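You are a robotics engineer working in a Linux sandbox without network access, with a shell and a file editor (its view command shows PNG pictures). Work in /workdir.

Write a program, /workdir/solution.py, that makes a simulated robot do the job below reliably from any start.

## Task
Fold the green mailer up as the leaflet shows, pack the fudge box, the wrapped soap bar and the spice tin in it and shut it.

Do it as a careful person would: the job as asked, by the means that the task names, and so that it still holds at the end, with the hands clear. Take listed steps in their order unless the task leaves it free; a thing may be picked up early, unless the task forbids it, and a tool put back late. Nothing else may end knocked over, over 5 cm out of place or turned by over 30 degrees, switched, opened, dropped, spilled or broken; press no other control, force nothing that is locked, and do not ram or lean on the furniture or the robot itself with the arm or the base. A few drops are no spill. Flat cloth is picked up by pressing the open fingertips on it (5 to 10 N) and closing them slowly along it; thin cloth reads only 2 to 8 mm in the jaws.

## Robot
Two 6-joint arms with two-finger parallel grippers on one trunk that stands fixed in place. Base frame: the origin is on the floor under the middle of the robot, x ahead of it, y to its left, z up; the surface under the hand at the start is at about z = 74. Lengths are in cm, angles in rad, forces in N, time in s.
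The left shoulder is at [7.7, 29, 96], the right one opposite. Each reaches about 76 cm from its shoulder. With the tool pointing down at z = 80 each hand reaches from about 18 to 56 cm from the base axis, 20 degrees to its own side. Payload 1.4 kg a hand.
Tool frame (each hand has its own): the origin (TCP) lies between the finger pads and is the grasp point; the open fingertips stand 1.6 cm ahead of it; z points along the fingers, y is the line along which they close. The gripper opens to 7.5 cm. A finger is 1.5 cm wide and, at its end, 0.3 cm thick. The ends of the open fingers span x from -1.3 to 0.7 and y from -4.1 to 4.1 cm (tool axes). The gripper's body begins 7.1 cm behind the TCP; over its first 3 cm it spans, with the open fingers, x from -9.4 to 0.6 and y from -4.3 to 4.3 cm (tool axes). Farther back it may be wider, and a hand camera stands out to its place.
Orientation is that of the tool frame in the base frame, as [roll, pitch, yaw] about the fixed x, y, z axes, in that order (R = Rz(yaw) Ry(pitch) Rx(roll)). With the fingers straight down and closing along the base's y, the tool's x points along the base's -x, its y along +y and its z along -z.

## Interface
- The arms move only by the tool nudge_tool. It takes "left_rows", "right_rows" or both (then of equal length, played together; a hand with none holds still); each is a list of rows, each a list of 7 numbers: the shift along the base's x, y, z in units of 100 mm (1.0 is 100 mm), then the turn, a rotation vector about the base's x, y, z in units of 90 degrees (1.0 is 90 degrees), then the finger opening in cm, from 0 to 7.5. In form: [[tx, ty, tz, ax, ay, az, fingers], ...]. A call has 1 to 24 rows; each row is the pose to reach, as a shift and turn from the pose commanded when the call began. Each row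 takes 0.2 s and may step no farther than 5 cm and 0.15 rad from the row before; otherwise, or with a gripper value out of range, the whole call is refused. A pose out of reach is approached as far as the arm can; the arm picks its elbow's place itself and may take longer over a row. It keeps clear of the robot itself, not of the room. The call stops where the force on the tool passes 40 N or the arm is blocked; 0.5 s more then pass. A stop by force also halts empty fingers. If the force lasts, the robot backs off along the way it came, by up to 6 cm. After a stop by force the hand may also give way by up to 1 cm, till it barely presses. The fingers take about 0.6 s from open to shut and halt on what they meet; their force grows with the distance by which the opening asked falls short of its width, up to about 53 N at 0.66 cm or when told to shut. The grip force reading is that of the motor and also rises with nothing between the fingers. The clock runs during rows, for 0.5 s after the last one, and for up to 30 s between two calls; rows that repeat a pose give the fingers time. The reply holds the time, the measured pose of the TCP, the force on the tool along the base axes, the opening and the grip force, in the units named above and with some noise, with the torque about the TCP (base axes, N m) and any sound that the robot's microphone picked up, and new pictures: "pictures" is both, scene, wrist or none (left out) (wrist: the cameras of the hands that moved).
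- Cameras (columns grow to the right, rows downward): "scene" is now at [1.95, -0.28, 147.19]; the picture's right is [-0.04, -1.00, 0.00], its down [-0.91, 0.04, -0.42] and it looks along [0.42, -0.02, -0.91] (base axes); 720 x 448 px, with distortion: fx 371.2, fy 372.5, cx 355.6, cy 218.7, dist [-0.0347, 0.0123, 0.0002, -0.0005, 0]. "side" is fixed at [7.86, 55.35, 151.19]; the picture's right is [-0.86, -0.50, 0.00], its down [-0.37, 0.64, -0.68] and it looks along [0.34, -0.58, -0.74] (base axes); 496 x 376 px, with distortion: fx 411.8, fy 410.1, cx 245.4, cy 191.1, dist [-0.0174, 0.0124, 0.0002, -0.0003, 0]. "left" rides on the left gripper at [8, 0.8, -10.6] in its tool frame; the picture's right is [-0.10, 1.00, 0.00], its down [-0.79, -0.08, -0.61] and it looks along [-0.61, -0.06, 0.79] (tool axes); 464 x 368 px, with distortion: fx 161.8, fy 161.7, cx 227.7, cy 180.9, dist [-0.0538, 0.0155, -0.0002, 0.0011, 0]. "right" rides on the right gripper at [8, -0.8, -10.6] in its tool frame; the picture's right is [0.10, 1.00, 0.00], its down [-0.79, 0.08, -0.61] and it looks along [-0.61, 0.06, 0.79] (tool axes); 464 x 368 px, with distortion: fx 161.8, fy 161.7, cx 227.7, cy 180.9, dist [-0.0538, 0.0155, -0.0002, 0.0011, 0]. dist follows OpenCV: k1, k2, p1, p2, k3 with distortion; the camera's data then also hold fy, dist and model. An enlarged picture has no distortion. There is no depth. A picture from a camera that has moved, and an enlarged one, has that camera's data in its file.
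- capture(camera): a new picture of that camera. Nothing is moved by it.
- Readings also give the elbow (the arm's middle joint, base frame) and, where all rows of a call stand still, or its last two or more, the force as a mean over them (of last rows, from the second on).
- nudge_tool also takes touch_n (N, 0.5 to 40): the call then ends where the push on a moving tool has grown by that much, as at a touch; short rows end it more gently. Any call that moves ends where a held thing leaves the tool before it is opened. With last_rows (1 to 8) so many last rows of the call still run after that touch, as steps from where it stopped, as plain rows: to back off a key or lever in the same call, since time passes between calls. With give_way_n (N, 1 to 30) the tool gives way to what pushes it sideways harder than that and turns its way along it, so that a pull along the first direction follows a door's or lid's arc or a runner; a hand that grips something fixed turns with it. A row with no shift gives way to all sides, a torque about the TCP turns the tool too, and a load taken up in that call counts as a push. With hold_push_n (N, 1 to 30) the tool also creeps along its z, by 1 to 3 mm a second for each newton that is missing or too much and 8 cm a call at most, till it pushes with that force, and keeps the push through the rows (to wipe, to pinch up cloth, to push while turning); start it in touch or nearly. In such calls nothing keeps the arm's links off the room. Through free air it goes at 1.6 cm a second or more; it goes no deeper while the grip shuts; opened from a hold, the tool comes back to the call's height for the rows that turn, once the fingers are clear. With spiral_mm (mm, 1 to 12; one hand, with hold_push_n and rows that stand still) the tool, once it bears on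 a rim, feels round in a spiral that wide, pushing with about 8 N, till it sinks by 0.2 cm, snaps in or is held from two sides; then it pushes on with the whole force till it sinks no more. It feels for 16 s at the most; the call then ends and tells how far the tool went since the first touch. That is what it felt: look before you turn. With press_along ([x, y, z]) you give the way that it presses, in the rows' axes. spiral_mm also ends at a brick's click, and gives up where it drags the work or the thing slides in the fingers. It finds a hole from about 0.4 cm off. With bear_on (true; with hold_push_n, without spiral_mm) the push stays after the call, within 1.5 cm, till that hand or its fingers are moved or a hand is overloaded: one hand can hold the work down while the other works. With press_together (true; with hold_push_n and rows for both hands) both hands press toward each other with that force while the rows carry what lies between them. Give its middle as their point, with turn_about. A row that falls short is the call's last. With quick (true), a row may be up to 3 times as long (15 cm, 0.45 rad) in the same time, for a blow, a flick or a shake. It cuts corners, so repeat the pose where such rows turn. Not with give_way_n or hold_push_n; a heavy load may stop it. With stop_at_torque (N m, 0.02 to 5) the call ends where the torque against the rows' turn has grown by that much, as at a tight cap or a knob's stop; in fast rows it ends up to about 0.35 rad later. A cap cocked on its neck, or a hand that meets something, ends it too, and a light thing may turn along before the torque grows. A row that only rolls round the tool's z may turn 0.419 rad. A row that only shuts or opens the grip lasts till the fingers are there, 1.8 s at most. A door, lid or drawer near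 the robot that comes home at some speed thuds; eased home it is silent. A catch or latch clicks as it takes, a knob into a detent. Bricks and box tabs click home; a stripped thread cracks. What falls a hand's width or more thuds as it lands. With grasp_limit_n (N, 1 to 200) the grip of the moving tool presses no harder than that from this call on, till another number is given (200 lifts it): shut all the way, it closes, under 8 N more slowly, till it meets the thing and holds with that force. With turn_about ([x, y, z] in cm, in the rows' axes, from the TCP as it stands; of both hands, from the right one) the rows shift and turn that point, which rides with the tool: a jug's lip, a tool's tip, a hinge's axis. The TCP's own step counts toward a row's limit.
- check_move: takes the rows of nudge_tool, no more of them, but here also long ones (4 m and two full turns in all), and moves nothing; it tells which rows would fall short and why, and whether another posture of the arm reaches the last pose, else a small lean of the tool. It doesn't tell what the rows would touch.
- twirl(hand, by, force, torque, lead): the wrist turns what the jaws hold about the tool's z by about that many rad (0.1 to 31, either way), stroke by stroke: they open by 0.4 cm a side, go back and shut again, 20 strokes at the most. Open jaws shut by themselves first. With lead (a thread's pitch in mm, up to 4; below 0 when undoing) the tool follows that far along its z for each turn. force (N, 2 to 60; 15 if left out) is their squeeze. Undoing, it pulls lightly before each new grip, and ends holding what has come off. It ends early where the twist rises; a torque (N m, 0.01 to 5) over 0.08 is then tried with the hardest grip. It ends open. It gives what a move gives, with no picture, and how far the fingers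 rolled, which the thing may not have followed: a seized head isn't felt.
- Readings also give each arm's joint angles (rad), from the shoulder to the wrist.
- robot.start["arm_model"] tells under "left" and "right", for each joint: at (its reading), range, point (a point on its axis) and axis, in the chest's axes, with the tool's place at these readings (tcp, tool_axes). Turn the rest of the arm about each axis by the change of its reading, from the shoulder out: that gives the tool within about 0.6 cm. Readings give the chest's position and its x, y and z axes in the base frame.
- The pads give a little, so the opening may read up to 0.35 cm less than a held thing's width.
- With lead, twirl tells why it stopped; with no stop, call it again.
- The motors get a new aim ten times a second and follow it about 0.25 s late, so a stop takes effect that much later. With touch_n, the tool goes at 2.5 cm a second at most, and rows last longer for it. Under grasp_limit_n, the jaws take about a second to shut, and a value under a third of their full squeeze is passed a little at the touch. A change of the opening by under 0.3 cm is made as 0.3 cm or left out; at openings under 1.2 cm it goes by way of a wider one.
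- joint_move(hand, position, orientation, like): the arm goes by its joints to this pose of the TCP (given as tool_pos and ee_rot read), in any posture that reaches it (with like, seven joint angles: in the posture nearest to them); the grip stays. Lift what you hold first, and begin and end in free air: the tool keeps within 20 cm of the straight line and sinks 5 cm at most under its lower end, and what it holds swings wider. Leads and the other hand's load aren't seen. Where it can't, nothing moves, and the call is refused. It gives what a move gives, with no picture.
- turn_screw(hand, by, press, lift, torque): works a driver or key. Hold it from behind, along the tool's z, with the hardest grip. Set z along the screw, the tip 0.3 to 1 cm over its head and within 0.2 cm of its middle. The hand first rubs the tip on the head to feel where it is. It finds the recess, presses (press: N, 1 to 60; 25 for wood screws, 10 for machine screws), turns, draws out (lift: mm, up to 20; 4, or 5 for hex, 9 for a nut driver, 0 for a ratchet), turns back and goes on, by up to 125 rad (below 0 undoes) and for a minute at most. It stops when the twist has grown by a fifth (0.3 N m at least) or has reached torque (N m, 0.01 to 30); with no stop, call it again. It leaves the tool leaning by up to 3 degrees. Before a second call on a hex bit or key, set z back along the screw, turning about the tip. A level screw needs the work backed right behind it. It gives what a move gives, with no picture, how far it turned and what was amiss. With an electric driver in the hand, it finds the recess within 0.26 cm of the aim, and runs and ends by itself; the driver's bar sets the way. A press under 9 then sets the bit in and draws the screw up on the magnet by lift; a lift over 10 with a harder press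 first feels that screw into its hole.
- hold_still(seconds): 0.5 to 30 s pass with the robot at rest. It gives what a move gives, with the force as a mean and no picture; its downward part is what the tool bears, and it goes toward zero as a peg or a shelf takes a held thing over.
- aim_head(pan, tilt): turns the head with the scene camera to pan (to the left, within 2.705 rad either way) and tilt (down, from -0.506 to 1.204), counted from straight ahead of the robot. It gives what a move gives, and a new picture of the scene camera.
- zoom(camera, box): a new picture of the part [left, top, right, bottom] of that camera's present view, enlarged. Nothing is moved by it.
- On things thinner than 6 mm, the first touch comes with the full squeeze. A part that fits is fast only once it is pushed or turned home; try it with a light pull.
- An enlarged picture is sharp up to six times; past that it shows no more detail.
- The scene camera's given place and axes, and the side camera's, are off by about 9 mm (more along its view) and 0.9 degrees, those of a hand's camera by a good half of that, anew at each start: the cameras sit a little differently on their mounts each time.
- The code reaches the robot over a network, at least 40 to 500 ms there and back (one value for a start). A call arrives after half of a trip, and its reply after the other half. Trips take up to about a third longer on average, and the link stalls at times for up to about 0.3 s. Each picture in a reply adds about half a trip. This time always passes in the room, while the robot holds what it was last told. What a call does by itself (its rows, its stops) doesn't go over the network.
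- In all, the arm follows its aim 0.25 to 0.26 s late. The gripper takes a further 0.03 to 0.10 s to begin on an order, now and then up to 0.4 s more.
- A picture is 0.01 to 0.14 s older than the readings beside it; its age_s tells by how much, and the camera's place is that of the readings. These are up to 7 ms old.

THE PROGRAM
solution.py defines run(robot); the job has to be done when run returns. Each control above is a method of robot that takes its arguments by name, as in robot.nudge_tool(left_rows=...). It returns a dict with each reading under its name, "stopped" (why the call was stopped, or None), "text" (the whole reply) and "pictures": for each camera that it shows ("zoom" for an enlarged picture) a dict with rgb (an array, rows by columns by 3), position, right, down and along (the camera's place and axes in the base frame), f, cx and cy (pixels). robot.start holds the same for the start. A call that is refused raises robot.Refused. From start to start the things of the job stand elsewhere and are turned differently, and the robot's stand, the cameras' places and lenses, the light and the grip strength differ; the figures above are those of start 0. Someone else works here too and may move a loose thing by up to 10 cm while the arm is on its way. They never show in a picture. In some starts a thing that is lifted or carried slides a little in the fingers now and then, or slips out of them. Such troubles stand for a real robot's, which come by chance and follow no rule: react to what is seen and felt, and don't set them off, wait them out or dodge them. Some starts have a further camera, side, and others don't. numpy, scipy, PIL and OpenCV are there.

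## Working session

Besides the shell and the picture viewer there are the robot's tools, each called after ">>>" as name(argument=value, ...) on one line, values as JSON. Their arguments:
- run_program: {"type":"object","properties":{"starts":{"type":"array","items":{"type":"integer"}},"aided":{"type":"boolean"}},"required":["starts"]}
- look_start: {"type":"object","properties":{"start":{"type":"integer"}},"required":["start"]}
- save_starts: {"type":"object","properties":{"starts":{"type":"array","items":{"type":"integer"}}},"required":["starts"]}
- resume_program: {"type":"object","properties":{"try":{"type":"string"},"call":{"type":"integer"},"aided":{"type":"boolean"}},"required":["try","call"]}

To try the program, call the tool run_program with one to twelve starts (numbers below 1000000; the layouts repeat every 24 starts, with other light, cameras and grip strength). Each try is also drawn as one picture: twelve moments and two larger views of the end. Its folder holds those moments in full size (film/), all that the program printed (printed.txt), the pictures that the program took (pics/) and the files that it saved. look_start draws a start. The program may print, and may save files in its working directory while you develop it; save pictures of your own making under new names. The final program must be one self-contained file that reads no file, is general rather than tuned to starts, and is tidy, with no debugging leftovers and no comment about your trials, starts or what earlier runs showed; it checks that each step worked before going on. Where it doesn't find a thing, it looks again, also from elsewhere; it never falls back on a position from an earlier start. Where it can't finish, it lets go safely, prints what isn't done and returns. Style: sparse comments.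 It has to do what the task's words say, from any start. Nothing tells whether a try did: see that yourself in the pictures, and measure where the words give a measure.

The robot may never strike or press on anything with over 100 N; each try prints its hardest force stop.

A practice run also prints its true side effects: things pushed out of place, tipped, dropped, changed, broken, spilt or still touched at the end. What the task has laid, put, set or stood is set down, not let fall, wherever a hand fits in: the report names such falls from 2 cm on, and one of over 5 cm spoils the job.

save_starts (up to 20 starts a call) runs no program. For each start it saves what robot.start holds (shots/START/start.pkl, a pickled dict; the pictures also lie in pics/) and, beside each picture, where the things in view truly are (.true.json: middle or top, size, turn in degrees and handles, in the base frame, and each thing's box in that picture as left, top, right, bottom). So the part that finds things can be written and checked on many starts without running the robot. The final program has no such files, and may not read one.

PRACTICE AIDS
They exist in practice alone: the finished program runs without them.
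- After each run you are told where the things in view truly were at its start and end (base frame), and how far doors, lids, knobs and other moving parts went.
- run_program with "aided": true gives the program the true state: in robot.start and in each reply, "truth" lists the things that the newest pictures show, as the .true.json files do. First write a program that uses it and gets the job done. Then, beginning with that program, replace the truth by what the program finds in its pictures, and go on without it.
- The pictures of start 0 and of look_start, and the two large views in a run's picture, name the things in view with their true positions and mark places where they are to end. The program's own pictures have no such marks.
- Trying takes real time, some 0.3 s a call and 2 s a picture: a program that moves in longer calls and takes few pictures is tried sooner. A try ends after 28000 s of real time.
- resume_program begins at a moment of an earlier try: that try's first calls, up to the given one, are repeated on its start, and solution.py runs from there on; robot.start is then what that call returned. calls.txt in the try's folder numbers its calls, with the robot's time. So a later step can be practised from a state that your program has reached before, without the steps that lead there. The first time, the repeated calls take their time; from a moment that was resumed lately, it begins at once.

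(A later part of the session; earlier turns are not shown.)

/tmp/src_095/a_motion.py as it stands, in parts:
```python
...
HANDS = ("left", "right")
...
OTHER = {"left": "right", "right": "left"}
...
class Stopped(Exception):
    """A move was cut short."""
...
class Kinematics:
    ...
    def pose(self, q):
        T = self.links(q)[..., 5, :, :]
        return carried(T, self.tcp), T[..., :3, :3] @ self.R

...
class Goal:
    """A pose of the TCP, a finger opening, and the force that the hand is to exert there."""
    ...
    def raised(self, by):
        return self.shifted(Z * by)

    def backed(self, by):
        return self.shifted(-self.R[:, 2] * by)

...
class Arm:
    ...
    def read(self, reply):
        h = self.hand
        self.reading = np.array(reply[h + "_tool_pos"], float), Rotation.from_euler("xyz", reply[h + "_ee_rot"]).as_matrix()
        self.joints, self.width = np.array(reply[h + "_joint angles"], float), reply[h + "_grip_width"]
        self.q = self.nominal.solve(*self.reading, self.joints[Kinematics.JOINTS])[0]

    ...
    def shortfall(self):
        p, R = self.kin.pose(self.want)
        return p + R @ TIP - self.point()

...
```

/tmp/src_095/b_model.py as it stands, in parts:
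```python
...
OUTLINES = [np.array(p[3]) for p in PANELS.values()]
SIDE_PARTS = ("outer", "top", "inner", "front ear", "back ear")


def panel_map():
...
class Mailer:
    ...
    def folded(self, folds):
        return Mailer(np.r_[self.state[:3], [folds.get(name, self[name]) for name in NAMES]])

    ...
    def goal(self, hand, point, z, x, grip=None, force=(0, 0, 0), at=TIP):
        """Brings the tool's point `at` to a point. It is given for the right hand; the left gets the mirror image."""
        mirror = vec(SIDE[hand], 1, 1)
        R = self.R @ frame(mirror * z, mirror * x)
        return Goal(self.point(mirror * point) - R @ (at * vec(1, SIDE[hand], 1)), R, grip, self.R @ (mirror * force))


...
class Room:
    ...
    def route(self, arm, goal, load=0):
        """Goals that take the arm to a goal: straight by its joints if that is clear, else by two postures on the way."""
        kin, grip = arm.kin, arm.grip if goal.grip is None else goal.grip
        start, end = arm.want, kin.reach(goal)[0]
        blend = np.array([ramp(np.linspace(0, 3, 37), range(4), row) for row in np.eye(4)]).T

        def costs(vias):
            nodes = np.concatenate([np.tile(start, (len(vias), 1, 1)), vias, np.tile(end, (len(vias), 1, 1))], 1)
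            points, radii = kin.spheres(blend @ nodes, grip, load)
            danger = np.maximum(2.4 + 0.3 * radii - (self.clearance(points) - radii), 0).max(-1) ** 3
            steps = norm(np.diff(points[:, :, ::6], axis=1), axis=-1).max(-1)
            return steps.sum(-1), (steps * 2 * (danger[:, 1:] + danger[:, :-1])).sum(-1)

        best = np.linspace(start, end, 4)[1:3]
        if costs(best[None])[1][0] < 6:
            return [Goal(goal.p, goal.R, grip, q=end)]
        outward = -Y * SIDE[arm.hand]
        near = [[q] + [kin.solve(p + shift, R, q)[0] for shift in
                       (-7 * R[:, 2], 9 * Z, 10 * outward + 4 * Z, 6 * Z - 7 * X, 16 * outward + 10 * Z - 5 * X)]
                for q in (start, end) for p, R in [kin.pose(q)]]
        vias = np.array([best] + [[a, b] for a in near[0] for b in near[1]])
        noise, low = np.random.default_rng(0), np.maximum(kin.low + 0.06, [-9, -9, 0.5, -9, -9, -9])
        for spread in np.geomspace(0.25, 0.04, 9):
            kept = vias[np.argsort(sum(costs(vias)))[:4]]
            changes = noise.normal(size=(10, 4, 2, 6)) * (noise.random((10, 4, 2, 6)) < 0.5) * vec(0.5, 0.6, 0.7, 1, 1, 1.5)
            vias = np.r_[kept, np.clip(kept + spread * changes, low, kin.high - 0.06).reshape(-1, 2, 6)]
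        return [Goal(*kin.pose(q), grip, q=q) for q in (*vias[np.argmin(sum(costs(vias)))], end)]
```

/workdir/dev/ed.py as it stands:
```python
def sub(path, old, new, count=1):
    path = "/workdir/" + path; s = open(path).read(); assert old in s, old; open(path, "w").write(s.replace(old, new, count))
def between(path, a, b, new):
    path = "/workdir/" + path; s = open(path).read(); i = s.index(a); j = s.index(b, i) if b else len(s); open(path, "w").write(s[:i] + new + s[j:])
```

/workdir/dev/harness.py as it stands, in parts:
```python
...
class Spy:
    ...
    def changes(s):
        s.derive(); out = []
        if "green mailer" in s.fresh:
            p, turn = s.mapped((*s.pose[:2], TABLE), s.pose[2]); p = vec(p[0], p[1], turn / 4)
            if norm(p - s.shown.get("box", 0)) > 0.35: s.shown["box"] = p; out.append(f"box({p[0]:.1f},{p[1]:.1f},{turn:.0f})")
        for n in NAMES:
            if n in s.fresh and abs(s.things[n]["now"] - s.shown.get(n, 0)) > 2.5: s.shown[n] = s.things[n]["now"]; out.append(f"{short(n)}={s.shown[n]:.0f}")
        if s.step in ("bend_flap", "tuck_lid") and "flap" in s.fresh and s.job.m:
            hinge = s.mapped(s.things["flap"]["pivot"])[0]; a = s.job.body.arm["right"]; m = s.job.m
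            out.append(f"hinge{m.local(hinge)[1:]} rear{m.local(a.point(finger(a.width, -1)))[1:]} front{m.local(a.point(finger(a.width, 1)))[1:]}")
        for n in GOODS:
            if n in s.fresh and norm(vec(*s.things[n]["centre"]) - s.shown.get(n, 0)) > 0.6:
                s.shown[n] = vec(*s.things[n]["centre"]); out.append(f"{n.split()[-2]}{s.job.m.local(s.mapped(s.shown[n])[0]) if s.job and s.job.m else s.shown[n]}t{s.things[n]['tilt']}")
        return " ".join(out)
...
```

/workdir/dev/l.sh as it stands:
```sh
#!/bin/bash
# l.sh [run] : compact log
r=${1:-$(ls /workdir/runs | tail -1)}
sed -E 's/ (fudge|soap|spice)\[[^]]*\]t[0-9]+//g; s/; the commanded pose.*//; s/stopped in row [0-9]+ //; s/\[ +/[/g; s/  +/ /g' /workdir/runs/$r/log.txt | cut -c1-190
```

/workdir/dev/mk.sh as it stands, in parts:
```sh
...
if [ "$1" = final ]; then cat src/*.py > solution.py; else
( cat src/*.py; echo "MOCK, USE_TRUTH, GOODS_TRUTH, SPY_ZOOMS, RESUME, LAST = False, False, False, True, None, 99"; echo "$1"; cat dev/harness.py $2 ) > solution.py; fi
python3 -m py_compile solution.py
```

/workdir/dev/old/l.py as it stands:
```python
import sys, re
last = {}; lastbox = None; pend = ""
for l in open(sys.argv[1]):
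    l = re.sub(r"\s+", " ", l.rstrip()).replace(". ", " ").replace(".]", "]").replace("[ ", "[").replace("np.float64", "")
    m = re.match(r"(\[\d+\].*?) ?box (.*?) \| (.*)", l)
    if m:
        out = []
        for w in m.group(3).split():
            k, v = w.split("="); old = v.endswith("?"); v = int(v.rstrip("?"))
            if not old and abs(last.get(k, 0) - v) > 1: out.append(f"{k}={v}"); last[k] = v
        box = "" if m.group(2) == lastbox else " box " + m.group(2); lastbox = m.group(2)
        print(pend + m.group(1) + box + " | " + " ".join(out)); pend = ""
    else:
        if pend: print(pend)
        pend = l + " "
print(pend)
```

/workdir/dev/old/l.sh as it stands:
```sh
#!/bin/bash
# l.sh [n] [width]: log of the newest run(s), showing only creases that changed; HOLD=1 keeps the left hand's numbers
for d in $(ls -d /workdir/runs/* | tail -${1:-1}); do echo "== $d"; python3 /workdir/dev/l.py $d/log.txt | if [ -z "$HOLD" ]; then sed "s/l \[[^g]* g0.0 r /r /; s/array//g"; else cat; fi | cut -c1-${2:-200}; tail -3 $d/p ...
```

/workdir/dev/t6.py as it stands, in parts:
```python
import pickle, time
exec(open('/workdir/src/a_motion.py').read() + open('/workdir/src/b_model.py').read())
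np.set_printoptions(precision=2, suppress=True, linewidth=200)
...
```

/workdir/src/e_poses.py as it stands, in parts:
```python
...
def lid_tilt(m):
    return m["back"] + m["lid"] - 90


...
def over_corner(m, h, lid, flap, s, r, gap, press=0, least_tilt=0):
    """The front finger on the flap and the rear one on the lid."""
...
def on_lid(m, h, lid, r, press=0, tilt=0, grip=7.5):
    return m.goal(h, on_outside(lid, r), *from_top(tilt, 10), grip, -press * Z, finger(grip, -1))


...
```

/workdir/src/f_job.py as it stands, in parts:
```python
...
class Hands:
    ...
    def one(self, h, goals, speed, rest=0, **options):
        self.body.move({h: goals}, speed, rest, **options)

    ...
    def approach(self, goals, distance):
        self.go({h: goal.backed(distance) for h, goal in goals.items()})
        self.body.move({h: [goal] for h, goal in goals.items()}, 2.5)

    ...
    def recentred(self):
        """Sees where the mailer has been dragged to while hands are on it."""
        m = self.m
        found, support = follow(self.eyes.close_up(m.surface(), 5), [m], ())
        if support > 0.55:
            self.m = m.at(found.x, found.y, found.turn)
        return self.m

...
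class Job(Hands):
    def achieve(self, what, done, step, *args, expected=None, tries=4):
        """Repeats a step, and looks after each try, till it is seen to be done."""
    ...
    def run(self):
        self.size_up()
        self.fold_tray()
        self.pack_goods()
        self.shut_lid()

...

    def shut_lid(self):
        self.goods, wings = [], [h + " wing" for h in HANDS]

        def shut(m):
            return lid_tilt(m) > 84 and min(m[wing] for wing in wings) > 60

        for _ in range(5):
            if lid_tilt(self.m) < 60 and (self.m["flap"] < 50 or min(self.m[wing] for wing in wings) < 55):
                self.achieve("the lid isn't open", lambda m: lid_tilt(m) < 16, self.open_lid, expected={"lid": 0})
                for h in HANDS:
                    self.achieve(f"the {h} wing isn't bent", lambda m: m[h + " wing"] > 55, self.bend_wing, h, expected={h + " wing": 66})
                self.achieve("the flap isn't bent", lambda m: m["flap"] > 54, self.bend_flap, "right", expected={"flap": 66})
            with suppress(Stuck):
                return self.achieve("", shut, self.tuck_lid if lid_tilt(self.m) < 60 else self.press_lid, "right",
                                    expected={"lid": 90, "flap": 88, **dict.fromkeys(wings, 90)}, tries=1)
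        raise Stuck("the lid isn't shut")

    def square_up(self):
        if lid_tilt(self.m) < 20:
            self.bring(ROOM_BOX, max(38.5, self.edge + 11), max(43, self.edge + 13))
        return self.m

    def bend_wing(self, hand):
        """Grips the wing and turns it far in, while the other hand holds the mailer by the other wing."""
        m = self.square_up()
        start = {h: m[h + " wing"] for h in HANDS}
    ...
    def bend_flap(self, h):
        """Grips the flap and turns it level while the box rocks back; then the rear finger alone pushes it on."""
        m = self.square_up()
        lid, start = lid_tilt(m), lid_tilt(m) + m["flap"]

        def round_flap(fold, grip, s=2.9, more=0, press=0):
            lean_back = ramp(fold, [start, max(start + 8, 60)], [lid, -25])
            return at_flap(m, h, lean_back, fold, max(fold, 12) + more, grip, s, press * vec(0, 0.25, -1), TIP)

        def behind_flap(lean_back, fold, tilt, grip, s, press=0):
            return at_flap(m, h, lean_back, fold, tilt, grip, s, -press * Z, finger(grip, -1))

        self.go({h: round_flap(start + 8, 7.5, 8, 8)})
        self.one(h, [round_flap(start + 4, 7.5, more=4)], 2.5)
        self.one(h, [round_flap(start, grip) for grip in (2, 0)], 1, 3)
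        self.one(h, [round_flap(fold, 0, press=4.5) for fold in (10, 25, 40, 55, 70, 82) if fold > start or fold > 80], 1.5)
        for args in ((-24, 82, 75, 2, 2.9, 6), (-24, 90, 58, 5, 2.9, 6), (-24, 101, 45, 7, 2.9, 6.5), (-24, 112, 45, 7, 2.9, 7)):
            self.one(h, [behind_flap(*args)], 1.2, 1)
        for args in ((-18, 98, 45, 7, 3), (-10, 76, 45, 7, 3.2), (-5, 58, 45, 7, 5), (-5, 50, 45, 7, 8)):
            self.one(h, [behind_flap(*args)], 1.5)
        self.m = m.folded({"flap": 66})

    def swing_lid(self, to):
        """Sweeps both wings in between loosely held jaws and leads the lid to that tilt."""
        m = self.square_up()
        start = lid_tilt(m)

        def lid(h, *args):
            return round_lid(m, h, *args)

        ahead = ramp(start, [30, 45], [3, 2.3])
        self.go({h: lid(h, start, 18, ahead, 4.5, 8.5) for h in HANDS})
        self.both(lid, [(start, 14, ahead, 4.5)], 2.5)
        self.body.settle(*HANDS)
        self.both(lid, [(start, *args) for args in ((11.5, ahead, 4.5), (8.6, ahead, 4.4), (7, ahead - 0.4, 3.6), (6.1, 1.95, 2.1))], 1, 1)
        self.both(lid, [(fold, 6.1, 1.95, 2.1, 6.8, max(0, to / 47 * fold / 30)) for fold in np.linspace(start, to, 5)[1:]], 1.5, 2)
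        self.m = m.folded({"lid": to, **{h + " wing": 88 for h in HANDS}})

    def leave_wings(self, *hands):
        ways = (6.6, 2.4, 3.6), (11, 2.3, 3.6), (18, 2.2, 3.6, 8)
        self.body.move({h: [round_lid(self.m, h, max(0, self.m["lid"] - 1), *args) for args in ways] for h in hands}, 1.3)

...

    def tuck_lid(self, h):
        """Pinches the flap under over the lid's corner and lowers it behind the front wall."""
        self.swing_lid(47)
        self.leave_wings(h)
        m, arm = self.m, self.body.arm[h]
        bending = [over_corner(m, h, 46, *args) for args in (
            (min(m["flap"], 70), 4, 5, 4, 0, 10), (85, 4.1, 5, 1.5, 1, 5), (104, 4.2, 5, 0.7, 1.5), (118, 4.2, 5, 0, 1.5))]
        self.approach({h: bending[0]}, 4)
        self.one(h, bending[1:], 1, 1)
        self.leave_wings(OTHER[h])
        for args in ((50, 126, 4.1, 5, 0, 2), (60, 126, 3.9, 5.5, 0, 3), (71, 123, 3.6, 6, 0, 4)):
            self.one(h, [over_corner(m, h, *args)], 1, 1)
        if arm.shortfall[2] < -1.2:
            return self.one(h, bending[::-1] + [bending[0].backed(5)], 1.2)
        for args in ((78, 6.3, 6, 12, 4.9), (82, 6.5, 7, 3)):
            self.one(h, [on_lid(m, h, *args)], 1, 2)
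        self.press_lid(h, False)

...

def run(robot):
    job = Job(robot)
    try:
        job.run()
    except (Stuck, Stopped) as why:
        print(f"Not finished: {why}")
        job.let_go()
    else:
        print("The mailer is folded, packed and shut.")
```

```bash
cd /workdir && cat src/c_watch.py src/d_eyes.py
```

```text
# ---------------------------------------------------------------- following the folds

LEAST, MOST = np.array([{"base": (0, 30), "front": (-5, 125), "back": (-5, 125), "lid": (-30, 95), "flap": (-20, 140),
                         "outer": (-5, 94), "top": (-5, 95), "inner": (-10, 150), "ear": (-85, 130),
                         "wing": (-40, 130)}[name.split()[-1]] for name in NAMES]).T
LINKED = [{"base": 1, "back": 1}, {"base": 1, "back": 1, "front": -1}, {"back": 1, "lid": -1}, {"lid": 1, "flap": -1},
          *({h + " outer": 1, h + " inner": -1} for h in HANDS)]


class Watch:
    """Fits the mailer's place and folds to a picture, by its green area and by the edges of its panels."""
    WAYS = 16

    def __init__(self, view, expected, changed):
        self.view, self.usual = view, expected.state
        self.doubt = np.r_[1.5, 1.5, 6, [25 if name in changed else 4 for name in NAMES]]
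        self.fixed = [h + " top" for h in HANDS]
        for h in expected.latched:
            if h + " outer" not in changed:
                self.fixed += [f"{h} {part}" for part in SIDE_PARTS] + ["base", "front", "back"]
        self.doubt[[3 + NAMES.index(name) for name in self.fixed]] = 0.2 if len(self.fixed) > 2 else 3
        logs, shown = np.log(view.image + 5), view.hidden == 0
        green = np.clip(logs[..., 1] - logs[..., 0], -0.1, 0.5)
        small = cv2.resize(np.clip((green - 0.1) * 6, -1, 1) * shown, None, fx=0.5, fy=0.5, interpolation=cv2.INTER_AREA)
        self.green = np.dstack([np.maximum(small, 0), np.minimum(small, 0)])
        self.scale = view.focus[0] / norm(expected.origin - view.pose[0])
        slopes = [[cv2.Sobel(image, cv2.CV_32F, *order) / 8 for order in ((1, 0), (0, 1))] for image in (green, logs[..., 1])]
        self.marks = np.zeros((2, self.WAYS, *shown.shape), np.float32)
        for k in range(self.WAYS):
            c, s = map(float, cos_sin(360 * k / self.WAYS))
            fall, step = (-(dx * c + dy * s) for dx, dy in slopes)
            fall, step = (np.maximum(across - 0.6 * np.abs(dy * c - dx * s), 0) for across, (dx, dy) in zip((fall, np.abs(step)), slopes))
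            for kind, strength in enumerate((fall / 0.06 + step / 0.2, fall / 0.06 + step / 0.06)):
                self.marks[kind, k] = (strength ** 2 / (1 + strength ** 2) - 0.2) * shown
        self.marks[..., [0, -1], :] = self.marks[..., [0, -1]] = 0
        self.spread = np.array([[cv2.dilate(mark, np.ones((3, 3))) for mark in kind] for kind in self.marks])

    def outline(self, states):
        """The edges' samples in the picture: their pixels, outward ways, and lengths so far as they are in sight."""
        T = placements(states).astype(np.float32)
        R, origin = T[..., :3, :3], T[..., None, :3, 3]
        eye = (self.view.pose[0].astype(np.float32) - origin) @ R
        facing = np.sign(eye[:, EDGE_PANEL, 0, 2:])
        points = carried(T[:, EDGE_PANEL], EDGE_POINT + facing * Z * CARD / 2).astype(np.float32)
        at = self.view.pixels(points)
        way = self.view.pixels(points + (R[:, EDGE_PANEL] @ EDGE_ALONG[..., None])[..., 0]) - at
        length = norm(way, axis=-1) + 1e-6
        local = (points[:, None] - origin) @ R
        share = local[..., 2] / (local[..., 2] - eye[..., 2] + 1e-4)
        crossed = panel_at(local[..., :2] + share[..., None] * (eye[..., :2] - local[..., :2]))
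        seen = ~((share > 0.004) & (crossed == np.arange(len(NAMES))[:, None])).any(1)
        folded = np.clip(np.abs(states[:, 3 + EDGE_CREASE]) / 30 - 0.2, 0, 1)
        weight = seen * length / self.scale * np.where(EDGE_KIND == "crease", 0.4 * folded, 1)
        return at, way[..., ::-1] * (-1, 1) * facing / length[..., None], weight

    def marks_at(self, marks, pixels, out):
        ways = np.round(np.arctan2(out[..., 1], out[..., 0]) * self.WAYS / (2 * np.pi)).astype(int) % self.WAYS
        return marks[((EDGE_KIND == "crease") * 1, ways, *self.view.cells(pixels))]

    def scores(self, states):
        at, out, weight = self.outline(states)
        T = placements(states)
        corners = [carried(T[:, i, None], np.c_[outline, np.zeros(len(outline))]) for i, outline in enumerate(OUTLINES)]
        polygons = [np.round(self.view.pixels(c) * 4 - 2).astype(np.int32) for c in corners]
        areas = []
        for rings in zip(*polygons):
            cover = np.zeros(self.green.shape, np.float32)
            for name, ring in zip(NAMES, rings):
                cv2.fillPoly(cover, [ring], (1, name not in ("base", "back")), shift=3)
            areas.append(np.vdot(cover, self.green) * 4 / self.scale ** 2)
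        sunk = np.maximum(TABLE - 0.3 - np.concatenate(corners, 1)[..., 2].min(1), 0)
        return ((self.marks_at(self.spread, at, out) * weight).sum(1) + 0.7 * np.array(areas) - 5 * sunk ** 2
                - 1.2 * np.log1p(((states - self.usual) / self.doubt) ** 2).sum(1))

    def scanned(self, state, folds):
        way = np.r_[0, 0, 0, [folds.get(name, 0) for name in NAMES]]
        step = 1.5 if {"base", "back", "lid"} & set(folds) else 3
        states = state + way * step * np.arange(-80, 81)[:, None]
        states = states[((states[:, 3:] >= LEAST) & (states[:, 3:] <= MOST)).all(1)]
        return states[np.argmax(self.scores(states))]

    def refined(self, state, reaches):
        for reach in reaches:
            at, out, weight = self.outline(state + np.r_[np.zeros((1, len(state))), np.diag(self.doubt) / 100])
            steps = np.arange(-reach, reach + 0.1, 0.5)[:, None]
            marks = self.marks_at(self.marks, at[0] + steps[..., None] * out[0], out[0])
            likely = np.exp(7 * marks - 2 * (steps / reach) ** 2)
            near = np.abs(steps - steps[likely.argmax(0), 0]) < 2.1
            offsets = (steps * likely * near).sum(0) / (likely * near).sum(0)
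            weight = weight[0] * np.maximum(marks.max(0), 0)
            slopes, off = ((at[1:] - at[0]) * out[0]).sum(-1) * 100, (state - self.usual) / self.doubt
            change = np.zeros(len(state))
            for width in (reach, reach / 2, reach / 3):
                trust, pull = weight / (1 + ((offsets - change @ slopes) / width) ** 2), 6 / (1 + (off + change) ** 2)
                change = np.linalg.solve(slopes * trust @ slopes.T + np.diag(pull + reach), slopes * trust @ offsets - pull * off)
            state = state + change * self.doubt
            state[3:] = np.clip(state[3:], LEAST, MOST)
        return state

    def fitted(self, state):
        state = np.r_[state[:3], np.clip(state[3:], LEAST, MOST)]
        moves = [folds for folds in [{name: 1} for name in NAMES] + LINKED if not set(folds) & set(self.fixed)]
        for folds in moves:
            if any(self.doubt[3 + NAMES.index(name)] > 10 for name in folds):
                state = self.scanned(state, folds)
        state = self.refined(state, (14, 10, 7, 5, 4))
        for folds in moves:
            state = self.scanned(state, folds)
        return self.refined(state, (7, 5, 4, 3, 3))

    def support(self, state):
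        """How much of the cut edges that should be in sight is there."""
        at, out, weight = self.outline(state[None])
        weight = weight * self.view.shows(at) * (EDGE_KIND != "crease")
        return (weight * (self.marks_at(self.spread, at, out) > 0.3)).sum() / (weight.sum() + 5)


def lid_from_side(view, mailer):
    """From the head, a lid ajar looks much like a shut one; from the side it doesn't."""
    states = np.array([mailer.folded({"lid": lid, "flap": flap}).state for lid in range(10, 93, 2) for flap in range(25, 125, 9)])
    return Mailer(states[np.argmax(Watch(view, mailer, ("lid", "flap")).scores(states))])


def follow(view, guesses, changed):
    """The mailer that fits the picture best, sought from these guesses, and the support that it has."""
    watch, starts = Watch(view, guesses[0], changed), []
    for guess in guesses + [locate(view, guess, range(-12, 13, 4))[1] for guess in guesses]:
        if all(np.abs((guess.state - other) / np.r_[1, 1, 3, [8] * len(NAMES)]).max() > 1 for other in starts):
            starts.append(guess.state)
    found = np.array([watch.fitted(state) for state in starts])
    best = Mailer(found[np.argmax(watch.scores(found))])
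    for h in best.latched:
        best = best.folded({f"{h} {part}": 89.5 for part in SIDE_PARTS} | {"base": 0, "front": 88.5, "back": 88.5})
    return best, watch.support(best.state)


# ---------------------------------------------------------------- the cameras

def camera_pose(picture):
    axes = np.stack([picture["right"], picture["down"], picture["along"]], 1)
    return np.array(picture["position"], float), Rotation.from_matrix(axes).as_matrix()


def change_between(pose, other):
    return np.r_[(other[0] - pose[0]) @ pose[1], rotvec(pose[1].T @ other[1])]


class Eyes:
    """The cameras. The flat blank serves as a gauge for how they and the arms truly sit."""
    HEAD_DOUBT, HAND_DOUBT = np.repeat([1, 0.016], 3), np.repeat([1, 0.1], 3)

    def __init__(self, body):
        self.body, self.robot, self.fix = body, body.robot, np.zeros(6)
        self.told = {h: change_between(body.arm[h].reading, camera_pose(self.robot.start["pictures"][h])) for h in HANDS}
        self.mount = dict(self.told)

    def balls(self):
        """What the robot hides with its arms and its chest."""
        chest = np.linspace((7.8, -33, 100), (7.8, 33, 100), 23), np.full(23, 4.8)
        centres, radii = map(np.concatenate, zip(chest, *(arm.kin.spheres(arm.q, arm.width) for arm in self.body.arm.values())))
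        return centres, radii * 1.15 + 0.4

    def survey(self, pan=0.0, tilt=1.12):
        picture = self.robot.aim_head(pan=pan, tilt=tilt)["pictures"]["scene"]
        self.head = camera_pose(picture)
        self.wide = View(picture, nudged(self.head, self.fix), self.balls())
        return self.wide

    def close_up(self, points, margin=3):
        pixels = self.wide.pixels(np.concatenate([points + margin * (X + Y), points - margin * (X + Y)]))
        box = np.r_[np.clip(pixels.min(0), 0, self.wide.size - 60), np.clip(pixels.max(0), 60, self.wide.size)]
        picture = self.robot.zoom(camera="scene", box=[int(v) for v in box])["pictures"]["zoom"]
        return View(picture, nudged(camera_pose(picture), self.fix), self.balls())

    def wrist(self, h):
        picture, arm = self.robot.capture(camera=h)["pictures"][h], self.body.arm[h]
        p, R = camera_pose(picture)
        tool = R @ turned(self.told[h][3:]).T
        arm.q = arm.nominal.solve(p - tool @ self.told[h][:3], tool, arm.q)[0]
        return View(picture, nudged(arm.kin.pose(arm.q), self.mount[h]), self.balls())

    def gauge_head(self, blank):
        view = self.close_up(blank.surface(), 4)
        found = view.resect(blank, view.pose, (25, 15, 8, 4, 3, 3), self.HEAD_DOUBT * 2)
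        if found is None:
            raise Stuck("the mailer doesn't look like a flat blank")
        (p, R), turn = found[0], -np.degrees(rotvec(found[0][1] @ self.head[1].T)[2])
        self.fix = change_between(self.head, (blank.origin + rot(Z, turn) @ (p - blank.origin), rot(Z, turn) @ R))
        return blank.at(blank.x, blank.y, blank.turn + turn)

    def sight(self, h, blank):
        view = self.wrist(h)
        found = view.resect(blank, view.pose, (25, 25, 15, 15, 8, 4, 3, 3), self.HAND_DOUBT)
        return [(self.body.arm[h].q, *found)] if found else []

    def gauge_arm(self, h, sights):
        """The joints' offsets, the shift and tilt of the arm's foot, and the camera's seat that explain the sights."""
        doubt, usual = np.repeat([0.04, 2, 0.007, 0.5, 0.008], [6, 3, 2, 3, 3]), np.eye(17)[10] * -0.017

        def model(c):
            seat = change_between((TCP, np.eye(3)), nudged(nudged((TCP, np.eye(3)), self.told[h]), c[11:]))
            return self.body.arm[h].nominal.corrected(c[:6], c[6:9], c[9:11]), seat

        def misses(c):
            kin, seat = model(c)
            seen = [weight @ change_between(pose, nudged(kin.pose(q), seat)) for q, pose, weight in sights]
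            return np.concatenate(seen + [(c - usual) / doubt])

        return model(least_squares(misses, usual, loss="soft_l1", f_scale=2, x_scale=doubt).x)

    def gauge_arms(self, blank, sights):
        """Fits both arms, then shifts everything so that the readings are right on the whole."""
        errors = []
        for h, arm in self.body.arm.items():
            arm.kin, self.mount[h] = self.gauge_arm(h, sights[h])
            errors += [arm.kin.pose(q)[0] - arm.nominal.pose(q)[0] for q, _, _ in sights[h]]
        shift = -np.mean(errors, 0) * (X + Y)
        for arm in self.body.arm.values():
            arm.kin = arm.kin.corrected(0, shift, (0, 0))
        self.fix[:3] += shift @ self.head[1]
        return blank.at(blank.x + shift[0], blank.y + shift[1], blank.turn)

    def mailer(self, guesses, changed):
        """Looks where the mailer should be, and then over the whole table."""
        for attempt in range(3):
            self.near = self.close_up(np.concatenate([m.surface() for m in guesses]), 5)
            found, support = follow(self.near, guesses, changed)
            if support > 0.6 - 0.07 * attempt:
                return found
            wide = self.survey()
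            guesses = [locate(wide, m, range(-90, 91, 5))[1] for m in guesses[:2] + [found]]
            changed = NAMES if attempt else changed
        raise Stuck("the mailer isn't seen standing on its base")

    def goods(self, kinds, places):
        """Looks at each part of the table under its own exposure, and then from the hands, till all goods are plain to see."""
        candidates, found = [], []
        for source in (-33, 33, 0, *HANDS):
            outlines = Outlines(self.wrist(source) if source in HANDS else self.close_up(vec((40, source, TABLE + 1)), 22))
            candidates += [good for kind in sorted(set(kinds)) for good in outlines.candidates(kind, places)]
            missing, found = list(kinds), []
            for good in sorted(candidates, key=lambda good: -good.support):
                if good.kind in missing and not any(map(good.overlaps, found)):
                    missing.remove(good.kind)
                    found.append(good)
            if not missing and found[-1].support > 0.48:
                break
        return found
```

```bash
cd /workdir && for r in 095_start26 095_start30; do echo "--- $r"; dev/l.sh $r | sed -n '/== 20/,$p'; done; echo ---; dev/l.sh 101_start29 | head -60
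```

```text
--- 095_start26
== 20 bend_flap ('right',) call 438 t 847
 [439] r[3. 4.4 25. ] d[-0. 0.5 0.3] g7.5 | 
 [440] r[3. 5.3 19.6] d[-0. 0.4 0.3] g7.5 | 
 [441] r[2.9 5.5 19.6] d[0.1 0.4 0.3] g0.2 | box(41.4,0.2,-1) lid=5 flap=5
 [442] r[2.9 3.5 17.4] d[0.1 0.4 0.4] g0.2 | flap=76
 [443] r[2.7 1.1 13.9] d[0.3 -0.4 -0.6] g7.0 | flap=99
 [444] r[3.1 -2.8 20. ] d[-0.1 -0.1 0.1] g7.0 | back=91 lid=1 flap=49
LOOK[446] (41.4,0.1,-1) s0.79 left right front=88 back=88 lid=6 flap=46 LW=68 RW=67
== 20 bend_flap ('right',) call 446 t 870
 [447] r[2.9 -1.7 21.3] d[0.1 0.1 0.3] g7.5 | 
 [448] r[3.2 2.9 18.8] d[-0.2 0. 0.1] g7.5 | 
 [449] r[2.9 2.8 19.1] d[0.1 -0. -0.1] g0.2 | 
 [450] r[2.9 3.5 17.5] d[0.1 0.4 0.3] g0.2 | flap=84
 [451] r[2.8 0.7 13.3] d[0.2 0. 0. ] g7.1 | flap=120
 [452] r[2.9 -2.9 20.1] d[0.1 0. 0. ] g7.0 | flap=62
LOOK[454] (41.3,0.0,-1) s0.76 left right front=88 back=88 lid=5 flap=60 LW=69 RW=67
== 21 tuck_lid ('right',) call 454 t 892
 [455] l[18.1 4.7 14.5] d[-0.1 -0.2 0.2] g4.5 r[18. 4.6 14.6] d[0. -0.2 0.1] g4.5 | 
 [456] l[13.9 4.1 12.4] d[0.1 0.5 0.6] g4.5 r[13.9 4.1 12.8] d[0.1 0.4 0.2] g4.5 | 
 [457] l[13.9 4.9 13.1] d[0.1 -0.3 -0.1] g4.5 r[13.9 4.7 12.8] d[0.1 -0.2 0.2] g4.5 | 
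 [458] l[13.9 4.5 13. ] d[0.1 0. 0. ] g4.5 r[14. 4.4 12.9] d[-0. 0.2 0.1] g4.5 | 
 [459] l[6.9 4.7 12.4] d[-0.8 -0.3 0.6] g2.1 r[6.8 4.5 12.3] d[-0.7 -0.1 0.7] g2.1 | box(41.3,-0.3,-2) LW=135 RW=145
 [460] l[6.6 0.2 9.6] d[-0.5 -0.1 0.6] g2.1 r[6.6 0.1 9.6] d[-0.5 0. 0.6] g2.1 | box(40.7,-0.3,-1) lid=44
 [461] r[18.1 -0.2 11.5] d[-0.1 -0.2 0. ] g3.6 | RW=88
 [463] r[4.1 -3.5 17.3] d[0. 0.4 0.1] g7.5 | 
 [464] r[3.7 -2.8 13.4] d[-0.7 0.3 0.2] g7.5 | flap=68
 >>[465] (left hand): the held thing left the tool
 [466] r[3.2 -1.6 10.4] d[-0.2 0.8 -0.5] g5.7 | box(40.8,-0.5,0) flap=107
 [467] l[18. -0.3 11.3] d[0. -0.1 0.2] g3.6 | LW=88
 [468] r[3.1 -1.2 9.8] d[-0.1 0.5 -0.4] g5.0 | lid=48 flap=121
 >>[469] (right hand): the held thing left the tool
 [470] r[3.1 -1.7 8.6] d[-0.1 0.3 -0. ] g4.6 | lid=59 flap=127
 >>[471] (right hand): the held thing left the tool
 [472] r[3. -2. 7.1] d[-0. -0. 0.2] g4.5 | lid=71
 [473] r[3. -2.2 8. ] d[0. -0.8 -0.1] g5.2 | box(41.1,-0.3,0) lid=66 flap=114
 [474] r[2.9 -3.2 7.8] d[0.1 -1.1 -0. ] g7.5 | flap=104
 [475] r[3. -4.3 6.4] d[0. -0.8 0.4] g7.5 | box(40.5,-0.3,-2) lid=86 flap=93
 [476] r[3.1 -4.2 6.1] d[-0.1 -0.9 0.2] g7.5 | lid=91 flap=88
 [477] r[3.2 -4.4 14.2] d[-0.2 -0.2 0.2] g7.5 | 
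LOOK[481] (40.4,-0.3,-2) s0.80 left right front=88 back=88 lid=95 flap=83 LW=68 RW=70 ERR LW:68/89 RW:70/89
PRINT FINISHED
PRINT steps 1 2 3 4 5 6 7 8 9 11 12 13 14 15 16 18 19 20 20 21 t 944
--- 095_start30
== 20 bend_flap ('right',) call 464 t 886
 [465] r[3. 4.6 25.2] d[0. 0.4 0.1] g7.5 | 
 [466] r[3.1 5.5 19.8] d[-0.1 0.3 0.1] g7.5 | 
 [467] r[2.8 5.6 19.8] d[0.2 0.3 0.1] g0.2 | box(41.2,-0.9,-0) lid=5 flap=6
 [468] r[2.9 3.6 17.6] d[0.1 0.3 0.2] g0.2 | flap=76
 [469] r[2.8 0.8 13.6] d[0.2 -0.1 -0.3] g7.0 | flap=108
 [470] r[2.9 -2.9 20.1] d[0.1 0. 0. ] g7.0 | lid=1 flap=55
LOOK[472] (41.2,-0.9,0) s0.82 left right front=88 back=88 lid=6 flap=51 LW=69 RW=67
== 21 tuck_lid ('right',) call 472 t 908
 [473] l[18.2 4.3 14.8] d[-0.2 -0.1 -0.1] g4.6 r[18. 4.3 14.8] d[-0. -0.1 -0.1] g4.5 | 
 [474] l[13.8 4.1 13.1] d[0.2 0.2 -0.1] g4.6 r[13.8 3.7 12.5] d[0.2 0.6 0.4] g4.5 | 
 [475] l[14. 4.7 13. ] d[-0. -0.4 -0. ] g4.6 r[13.9 4.4 12.8] d[0.1 -0. 0.1] g4.5 | 
 [476] l[14. 4.2 12.9] d[0. 0.2 0. ] g4.6 r[14. 4.4 13.2] d[0. -0.1 -0.2] g4.5 | 
 [477] l[6.9 4.5 12.3] d[-0.8 -0.3 0.7] g1.2 r[6.7 4.4 12.6] d[-0.6 -0.2 0.4] g2.1 | LW=157 RW=141
 [478] l[6.6 0. 9.6] d[-0.5 0.1 0.6] g2.1 r[6.6 -0.1 9.9] d[-0.5 0.1 0.4] g2.1 | box(40.6,-0.7,0) lid=44 LW=144 RI=97
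 [479] r[18. -0.2 11.4] d[0. -0.2 0.1] g3.6 | lid=41 RW=88
 [481] r[4.1 -3.4 17.9] d[-0. 0.1 0.1] g7.5 | 
 [482] r[3.5 -2.8 14.3] d[-0.5 0.2 -0. ] g7.5 | flap=60
 [483] r[3.4 -1.9 10.6] d[-0.4 1.1 -0.7] g5.5 | box(40.9,-0.8,1) lid=48 flap=99
 [484] l[18.1 -0.2 11.4] d[-0.1 -0.2 0.1] g3.6 | LW=88
 [485] r[3.1 -1.5 9.9] d[-0.1 0.8 -0.5] g5.2 | box(41.7,-0.5,1) lid=55 flap=102
 [486] r[3. -1.8 8.5] d[-0. 0.5 0. ] g4.8 | lid=66 flap=110
 [487] r[3. -2.1 6.9] d[0. 0.1 0.4] g4.6 | lid=77 flap=114
 [488] r[3. -2.5 7.7] d[-0. -0.5 0.2] g5.4 | lid=74 flap=102
 [489] r[3. -3.5 7.5] d[0. -0.9 0.3] g7.5 | 
 [490] r[3. -4. 6.5] d[-0. -1.1 0.4] g7.5 | box(41.3,-0.5,-0) lid=87 flap=93
 [491] r[3.1 -4. 6.1] d[-0.1 -1.1 0.1] g7.5 | lid=91 flap=88
 [492] r[3.4 -4.2 14.3] d[-0.4 -0.4 0.1] g7.5 | 
LOOK[494] (41.3,-0.5,-0) s0.78 left right front=88 back=88 lid=95 flap=83 LW=69 RW=68 ERR LW:69/89 RW:68/89
PRINT FINISHED
PRINT steps 1 2 3 4 5 6 7 8 9 11 12 13 14 15 15 16 18 19 20 21 t 958
---
== 20 bend_flap ('right',) call 526 t 1214
 [527] r[2.9 5.3 25.3] d[0.1 -0.2 -0.1] g7.5 | box(40.0,-1.8,-0) front=89 back=90 LT=90 LI=90 LW=69 RO=90 RT=80 RI=99 RW=69 hinge[5.5 17.2] rear[8.8 26.6] front[1.8 24. ]
 [528] r[3. 5.5 20.1] d[-0. 0.2 0.1] g7.5 | hinge[5.5 17.2] rear[9.1 21.1] front[1.9 19.1]
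 [529] r[2.8 5.2 20.2] d[0.2 0.3 0. ] g0.2 | box(41.1,-1.9,-0) lid=5 flap=5 hinge[5.5 17.2] rear[5.3 20.2] front[5.1 20.2]
 [530] r[2.8 7.5 17.1] d[0.2 -0. -0.3] g0.2 | base=12 lid=1 flap=94 hinge[10.3 16.8] rear[7.5 17.2] front[7.5 17. ]
 [531] r[2.7 7. 15.8] d[0.3 0. 0.2] g2.0 | flap=107 hinge[9.9 16.9] rear[7.3 16.7] front[6.7 14.8]
 [532] r[2.8 5.8 14.2] d[0.2 0.2 0.2] g5.1 | base=7 lid=-2 flap=117 hinge[9.6 17. ] rear[7.1 16.3] front[4.4 12. ]
 [533] r[2.9 4.5 13.3] d[0.1 0.3 0.2] g7.0 | flap=132 hinge[9.2 17. ] rear[7. 15.7] front[2. 10.8]
 [534] r[3. 3.8 11. ] d[0. 1.1 1.9] g7.0 | flap=148 hinge[9.9 16.9] rear[6.4 13.3] front[1.2 8.7]
 [535] r[3.6 3. 13.5] d[-0.6 0.6 0.5] g7.0 | box(42.3,-2.5,6) base=0 flap=74 hinge[8.7 17.2] rear[5.5 15.9] front[0.4 11.1]
 [536] r[3. 2. 15.5] d[-0. 0. 0.1] g7.0 | flap=68 hinge[8.5 17.2] rear[4.5 18. ] front[-0.5 13. ]
 [537] r[3. 0.1 17.4] d[0. -0.1 0.1] g7.0 | hinge[8.4 17.2] rear[2.6 19.9] front[-2.4 14.9]
 [538] r[3.1 -1.7 19.9] d[-0.1 -0.1 0.1] g7.0 | hinge[8.4 17.2] rear[0.7 22.4] front[-4.2 17.5]
 [539] | LO=90 hinge[8.4 17.2] rear[-12.6 22.4] front[-12.6 22.4]
LOOK[540] (42.4,-2.6,6) s0.81 left right front=88 back=88 flap=68 LW=70 RW=69
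== 21 tuck_lid ('right',) call 540 t 1245
 [541] l[18. 5.4 14.7] d[-0. -0.2 0. ] g4.6 r[18.1 5.4 14.8] d[-0. -0.1 -0.1] g4.5 | hinge[6.1 17.2] rear[3.1 14.8] front[7.7 14.7]
 [542] l[13.8 4.8 13.1] d[0.2 0.4 -0. ] g4.6 r[13.8 4.6 12.3] d[0.2 0.5 0.7] g4.5 | hinge[6.1 17.2] rear[2.3 12.5] front[6.9 12.2]
 [543] l[13.9 5.3 13. ] d[0.1 -0.2 0.1] g4.6 r[14.1 5.7 13. ] d[-0.1 -0.5 0.1] g4.5 | hinge[6.1 17.2] rear[3.4 13. ] front[7.9 12.9]
 [544] l[13.9 5. 13. ] d[0.1 0.1 0.1] g4.6 r[14. 5.1 13.4] d[0. 0. -0.3] g4.5 | hinge[6.1 17.2] rear[2.8 13.5] front[7.4 13.4]
 [545] l[6.9 4.5 12.7] d[-0.7 -0.4 0.2] g2.2 r[6.9 5.3 13.3] d[-0.8 -0.4 -0.2] g2.1 | box(42.5,-2.7,8) LW=134 RW=143 hinge[5.9 17.2] rear[4.3 13.3] front[6.4 13.3]
 [546] l[6.5 -0.1 9.6] d[-0.4 0.2 0.6] g1.9 r[6.5 0.1 10.1] d[-0.4 0. 0.1] g2.1 | box(41.9,-2.8,8) lid=44 LW=144 RW=147 hinge[-2.7 14. ] rear[-0.7 9.3] front[0.8 10.8]
 [547] r[18. -0. 11.6] d[-0. -0.3 -0.1] g3.6 | RW=88 hinge[-2.4 14.3] rear[-1.3 10.3] front[1.2 12.9]
 [549] r[3.7 -3.1 16.9] d[0.4 0.1 -0. ] g7.5 | hinge[-2.4 14.3] rear[0.6 17.6] front[-6.8 16.3]
 [550] r[3.3 -2.6 12.9] d[-0.3 0.3 0.2] g7.5 | flap=76 hinge[-2.4 14.2] rear[1.1 13.5] front[-6.3 12.3]
 [551] r[2.9 -1.2 10.3] d[0.1 0.4 -0.4] g5.8 | flap=113 hinge[-2.6 14. ] rear[1.7 10.3] front[-4. 10.4]
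 [552] l[17.9 -0.4 11.4] d[0.1 0. 0.2] g3.6 | lid=37 flap=123 LW=87 hinge[-1.9 14.8] rear[2.2 10.3] front[-3.4 10.3]
 [553] r[2.6 -0.5 9.8] d[0.4 -0.1 -0.4] g5.0 | box(41.5,-2.7,8) flap=133 hinge[-2.5 14.6] rear[2. 10.] front[-3. 9.6]
 [554] r[2.8 -1. 8.7] d[0.2 -0.4 -0.2] g5.0 | box(41.2,-2.8,7) lid=46 flap=136 hinge[-3.6 13.7] rear[1.4 9.4] front[-3.3 8. ]
 [555] r[2.8 -1.1 8. ] d[0.2 -0.9 -0.7] g4.5 | box(40.9,-2.8,6) lid=49 flap=140 hinge[-4.4 13.2] rear[0.9 9.1] front[-3.1 6.9]
 [556] r[2.9 -1. 8.1] d[0.1 -1.9 -0.9] g4.9 | lid=44 hinge[-3.8 14. ] rear[1.4 8.8] front[-3.4 7.4]
 [557] r[2.8 -1.7 8. ] d[0.2 -2.8 -0.9] g7.5 | lid=37 flap=111 hinge[-2.8 14.8] rear[2. 8.6] front[-5.4 7.4]
 [558] r[2.7 -1.6 7.8] d[0.3 -3.5 -1.1] g7.5 | flap=114 hinge[-2.8 14.9] rear[2.2 8.3] front[-5.3 7.2]
 [559] r[2.6 -1. 7. ] d[0.4 -4.1 -0.7] g7.5 | flap=122 hinge[-3. 14.7] rear[2.8 7.4] front[-4.7 6.5]
 [560] r[3.3 -4.1 14.5] d[-0.3 -0.5 -0.1] g7.5 | box(38.4,-4.8,2) lid=20 flap=80 RW=84 hinge[-2.2 16.6] rear[-0.3 14.6] front[-7.8 14.4]
 [561] | box(29.3,-36.9,-87) base=-5 lid=-6 flap=103 hinge[-14. 22.8] rear[-19.6 22.1] front[-19.1 22.1]
LOOK[562] (12.4,-11.3,6) s0.00 left right front=88 back=88 lid=90 flap=88 LW=90 RW=90 ERR pose[-17. 25.6 93.1] lid:90/-6 flap:88/103
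LOOK[564] (39.2,-50.5,85) s0.29 left right front=88 back=88 lid=74 flap=91 LW=94 RW=40 ERR pose[10. -13.3 172. ] base:0/-7 lid:74/-8 flap:91/103 LW:94/86 RW:40/84
LOOK[566] (38.9,-51.4,82) s0.05 left right front=88 back=88 lid=76 flap=88 RW=92 ERR pose[9.6 -14.1 169.6] base:0/-9 lid:76/-9 flap:88/103 LW:0/86 RW:92/84
PRINT FINISHED
PRINT steps 20 21 t 1327
```

```bash
cd /workdir && cat > /tmp/e1.py <<'EOF'
exec(open('/workdir/dev/ed.py').read())
F='src/f_job.py'
between(F, "    def shut_lid(self):", "    def square_up(self):", '''    def shut_lid(self):
        self.goods = []
        self.ready_lid()
        self.achieve("the lid isn't shut", lambda m: lid_tilt(m) > 84 and min(m[wing] for wing in WINGS) > 60, self.close_lid, "right",
                     expected={"lid": 90, "flap": 88, **dict.fromkeys(WINGS, 90)}, tries=5)

    def ready_lid(self):
        if self.m["flap"] < 50 or min(self.m[wing] for wing in WINGS) < 55:
            self.achieve("the lid isn't open", lambda m: lid_tilt(m) < 16, self.open_lid, expected={"lid": 0})
            for h in HANDS:
                self.achieve(f"the {h} wing isn't bent", lambda m: m[h + " wing"] > 55, self.bend_wing, h, expected={h + " wing": 66})
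            self.achieve("the flap isn't bent", lambda m: m["flap"] > 52, self.bend_flap, "right", expected={"flap": 62})

    def close_lid(self, h):
        if lid_tilt(self.m) > 62:
            self.approach({h: on_lid(self.m, h, lid_tilt(self.m), 7)}, 6)
        else:
            self.ready_lid()
            self.tuck_flap(h)
        m = self.m
        self.one(h, [on_lid(m, h, 88, 7, 8), on_lid(m, h, 93, 7, 12, -3)], 1, 3)
        self.one(h, [on_lid(m, h, 90, 6.5), on_lid(m, h, 90, 6.5).raised(14)], 2)
        self.m = m.folded({"lid": 90, "flap": 88})

''')
between(F, "        for args in ((-24, 82, 75", "    def swing_lid", '''        end = 93 + (np.clip(58 - m["flap"], 0, 8) if m["flap"] > 35 else 0)
        self.one(h, [behind_flap(-24, 82, 75, 2, 2.9, 6), behind_flap(-24, end, 52, 6, 2.9, 6)], 1.2, 2)
        self.one(h, [behind_flap(*args) for args in ((-18, 85, 48, 7, 3), (-10, 68, 45, 7, 3.2), (-5, 54, 45, 7, 5), (-5, 48, 45, 7, 8))], 1.5)
        self.m = m.folded({"flap": 62})

''')
between(F, "    def tuck_lid(self, h):", "\ndef run(robot):", '''    def tuck_flap(self, h):
        """Pinches the flap under over the lid's corner and lowers it behind the front wall."""
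        self.swing_lid(52)
        self.leave_wings(h)
        m = self.recentred()
        bending = [over_corner(m, h, 49, *args) for args in (
            (min(m["flap"], 70), 4, 5.3, 4, 0, 10), (85, 4.1, 5.3, 1.5, 1, 5), (104, 4.2, 5.3, 0.7, 1.5), (118, 4.2, 5.3, 0, 2))]
        self.approach({h: bending[0]}, 4)
        self.one(h, bending[1:], 1, 1)
        self.leave_wings(OTHER[h])
        for args in ((52, 124, 4.1, 5.3, 0, 2.5), (61, 124, 3.9, 5.7, 0, 3), (71, 122, 3.6, 6, 0, 4)):
            self.one(h, [over_corner(m, h, *args)], 1, 1)
        if self.body.arm[h].shortfall[2] < -1:
            self.one(h, bending[::-1] + [bending[0].backed(7)], 1.2)
            raise Stopped("the lid doesn't go down")
        for args in ((78, 6.3, 6, 12, 4.9), (82, 6.5, 7, 3)):
            self.one(h, [on_lid(m, h, *args)], 1, 2)

''')
sub('src/b_model.py', 'SIDE_PARTS = ("outer", "top", "inner", "front ear", "back ear")\n', 'SIDE_PARTS = ("outer", "top", "inner", "front ear", "back ear")\nWINGS = [h + " wing" for h in HANDS]\n')
sub(F, '''**{h + " wing": 88 for h in HANDS}''', '''**dict.fromkeys(WINGS, 88)''')
# fingers close only on the last leg
sub('src/b_model.py', "kin, grip = arm.kin, arm.grip if goal.grip is None else goal.grip\n", "kin, grip = arm.kin, max(arm.grip, goal.grip)\n")
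sub('src/b_model.py', "return [Goal(goal.p, goal.R, grip, q=end)]", "return [Goal(goal.p, goal.R, goal.grip, q=end)]")
sub('src/b_model.py', "return [Goal(*kin.pose(q), grip, q=q) for q in (*vias[np.argmin(sum(costs(vias)))], end)]",
    "return [Goal(*kin.pose(q), opening, q=q) for q, opening in zip((*vias[np.argmin(sum(costs(vias)))], end), (grip, grip, goal.grip))]")
sub('dev/harness.py', 'if s.step in ("bend_flap", "tuck_lid")', 'if s.step in ("bend_flap", "close_lid")')
EOF
python3 /tmp/e1.py && grep -n "grip=None\|grip is None" src/*.py; grep -n "\.goal(" src/*.py | grep -v ", 0)\|grip\|7.5\|1.5" ; dev/mk.sh "RESUME=('095_start29', 20)"
```

```text
src/a_motion.py:155:    def __init__(self, p, R, grip=None, force=(0, 0, 0), q=None):
src/a_motion.py:263:                grips = np.linspace(arm.grip, arm.grip if grip is None else grip, n + 1)
src/b_model.py:108:    def goal(self, hand, point, z, x, grip=None, force=(0, 0, 0), at=TIP):
src/e_poses.py:64:    return m.goal(h, vec(3, 5.65, 0.5) + panel_axes(Y, Z, fold)[0] * r, slant(15, -3), FRONT, 0, -press * Z)
src/f_job.py:167:            R = (place if walled else to).goal(h, TCP, slant(10, 10), FRONT).R
```

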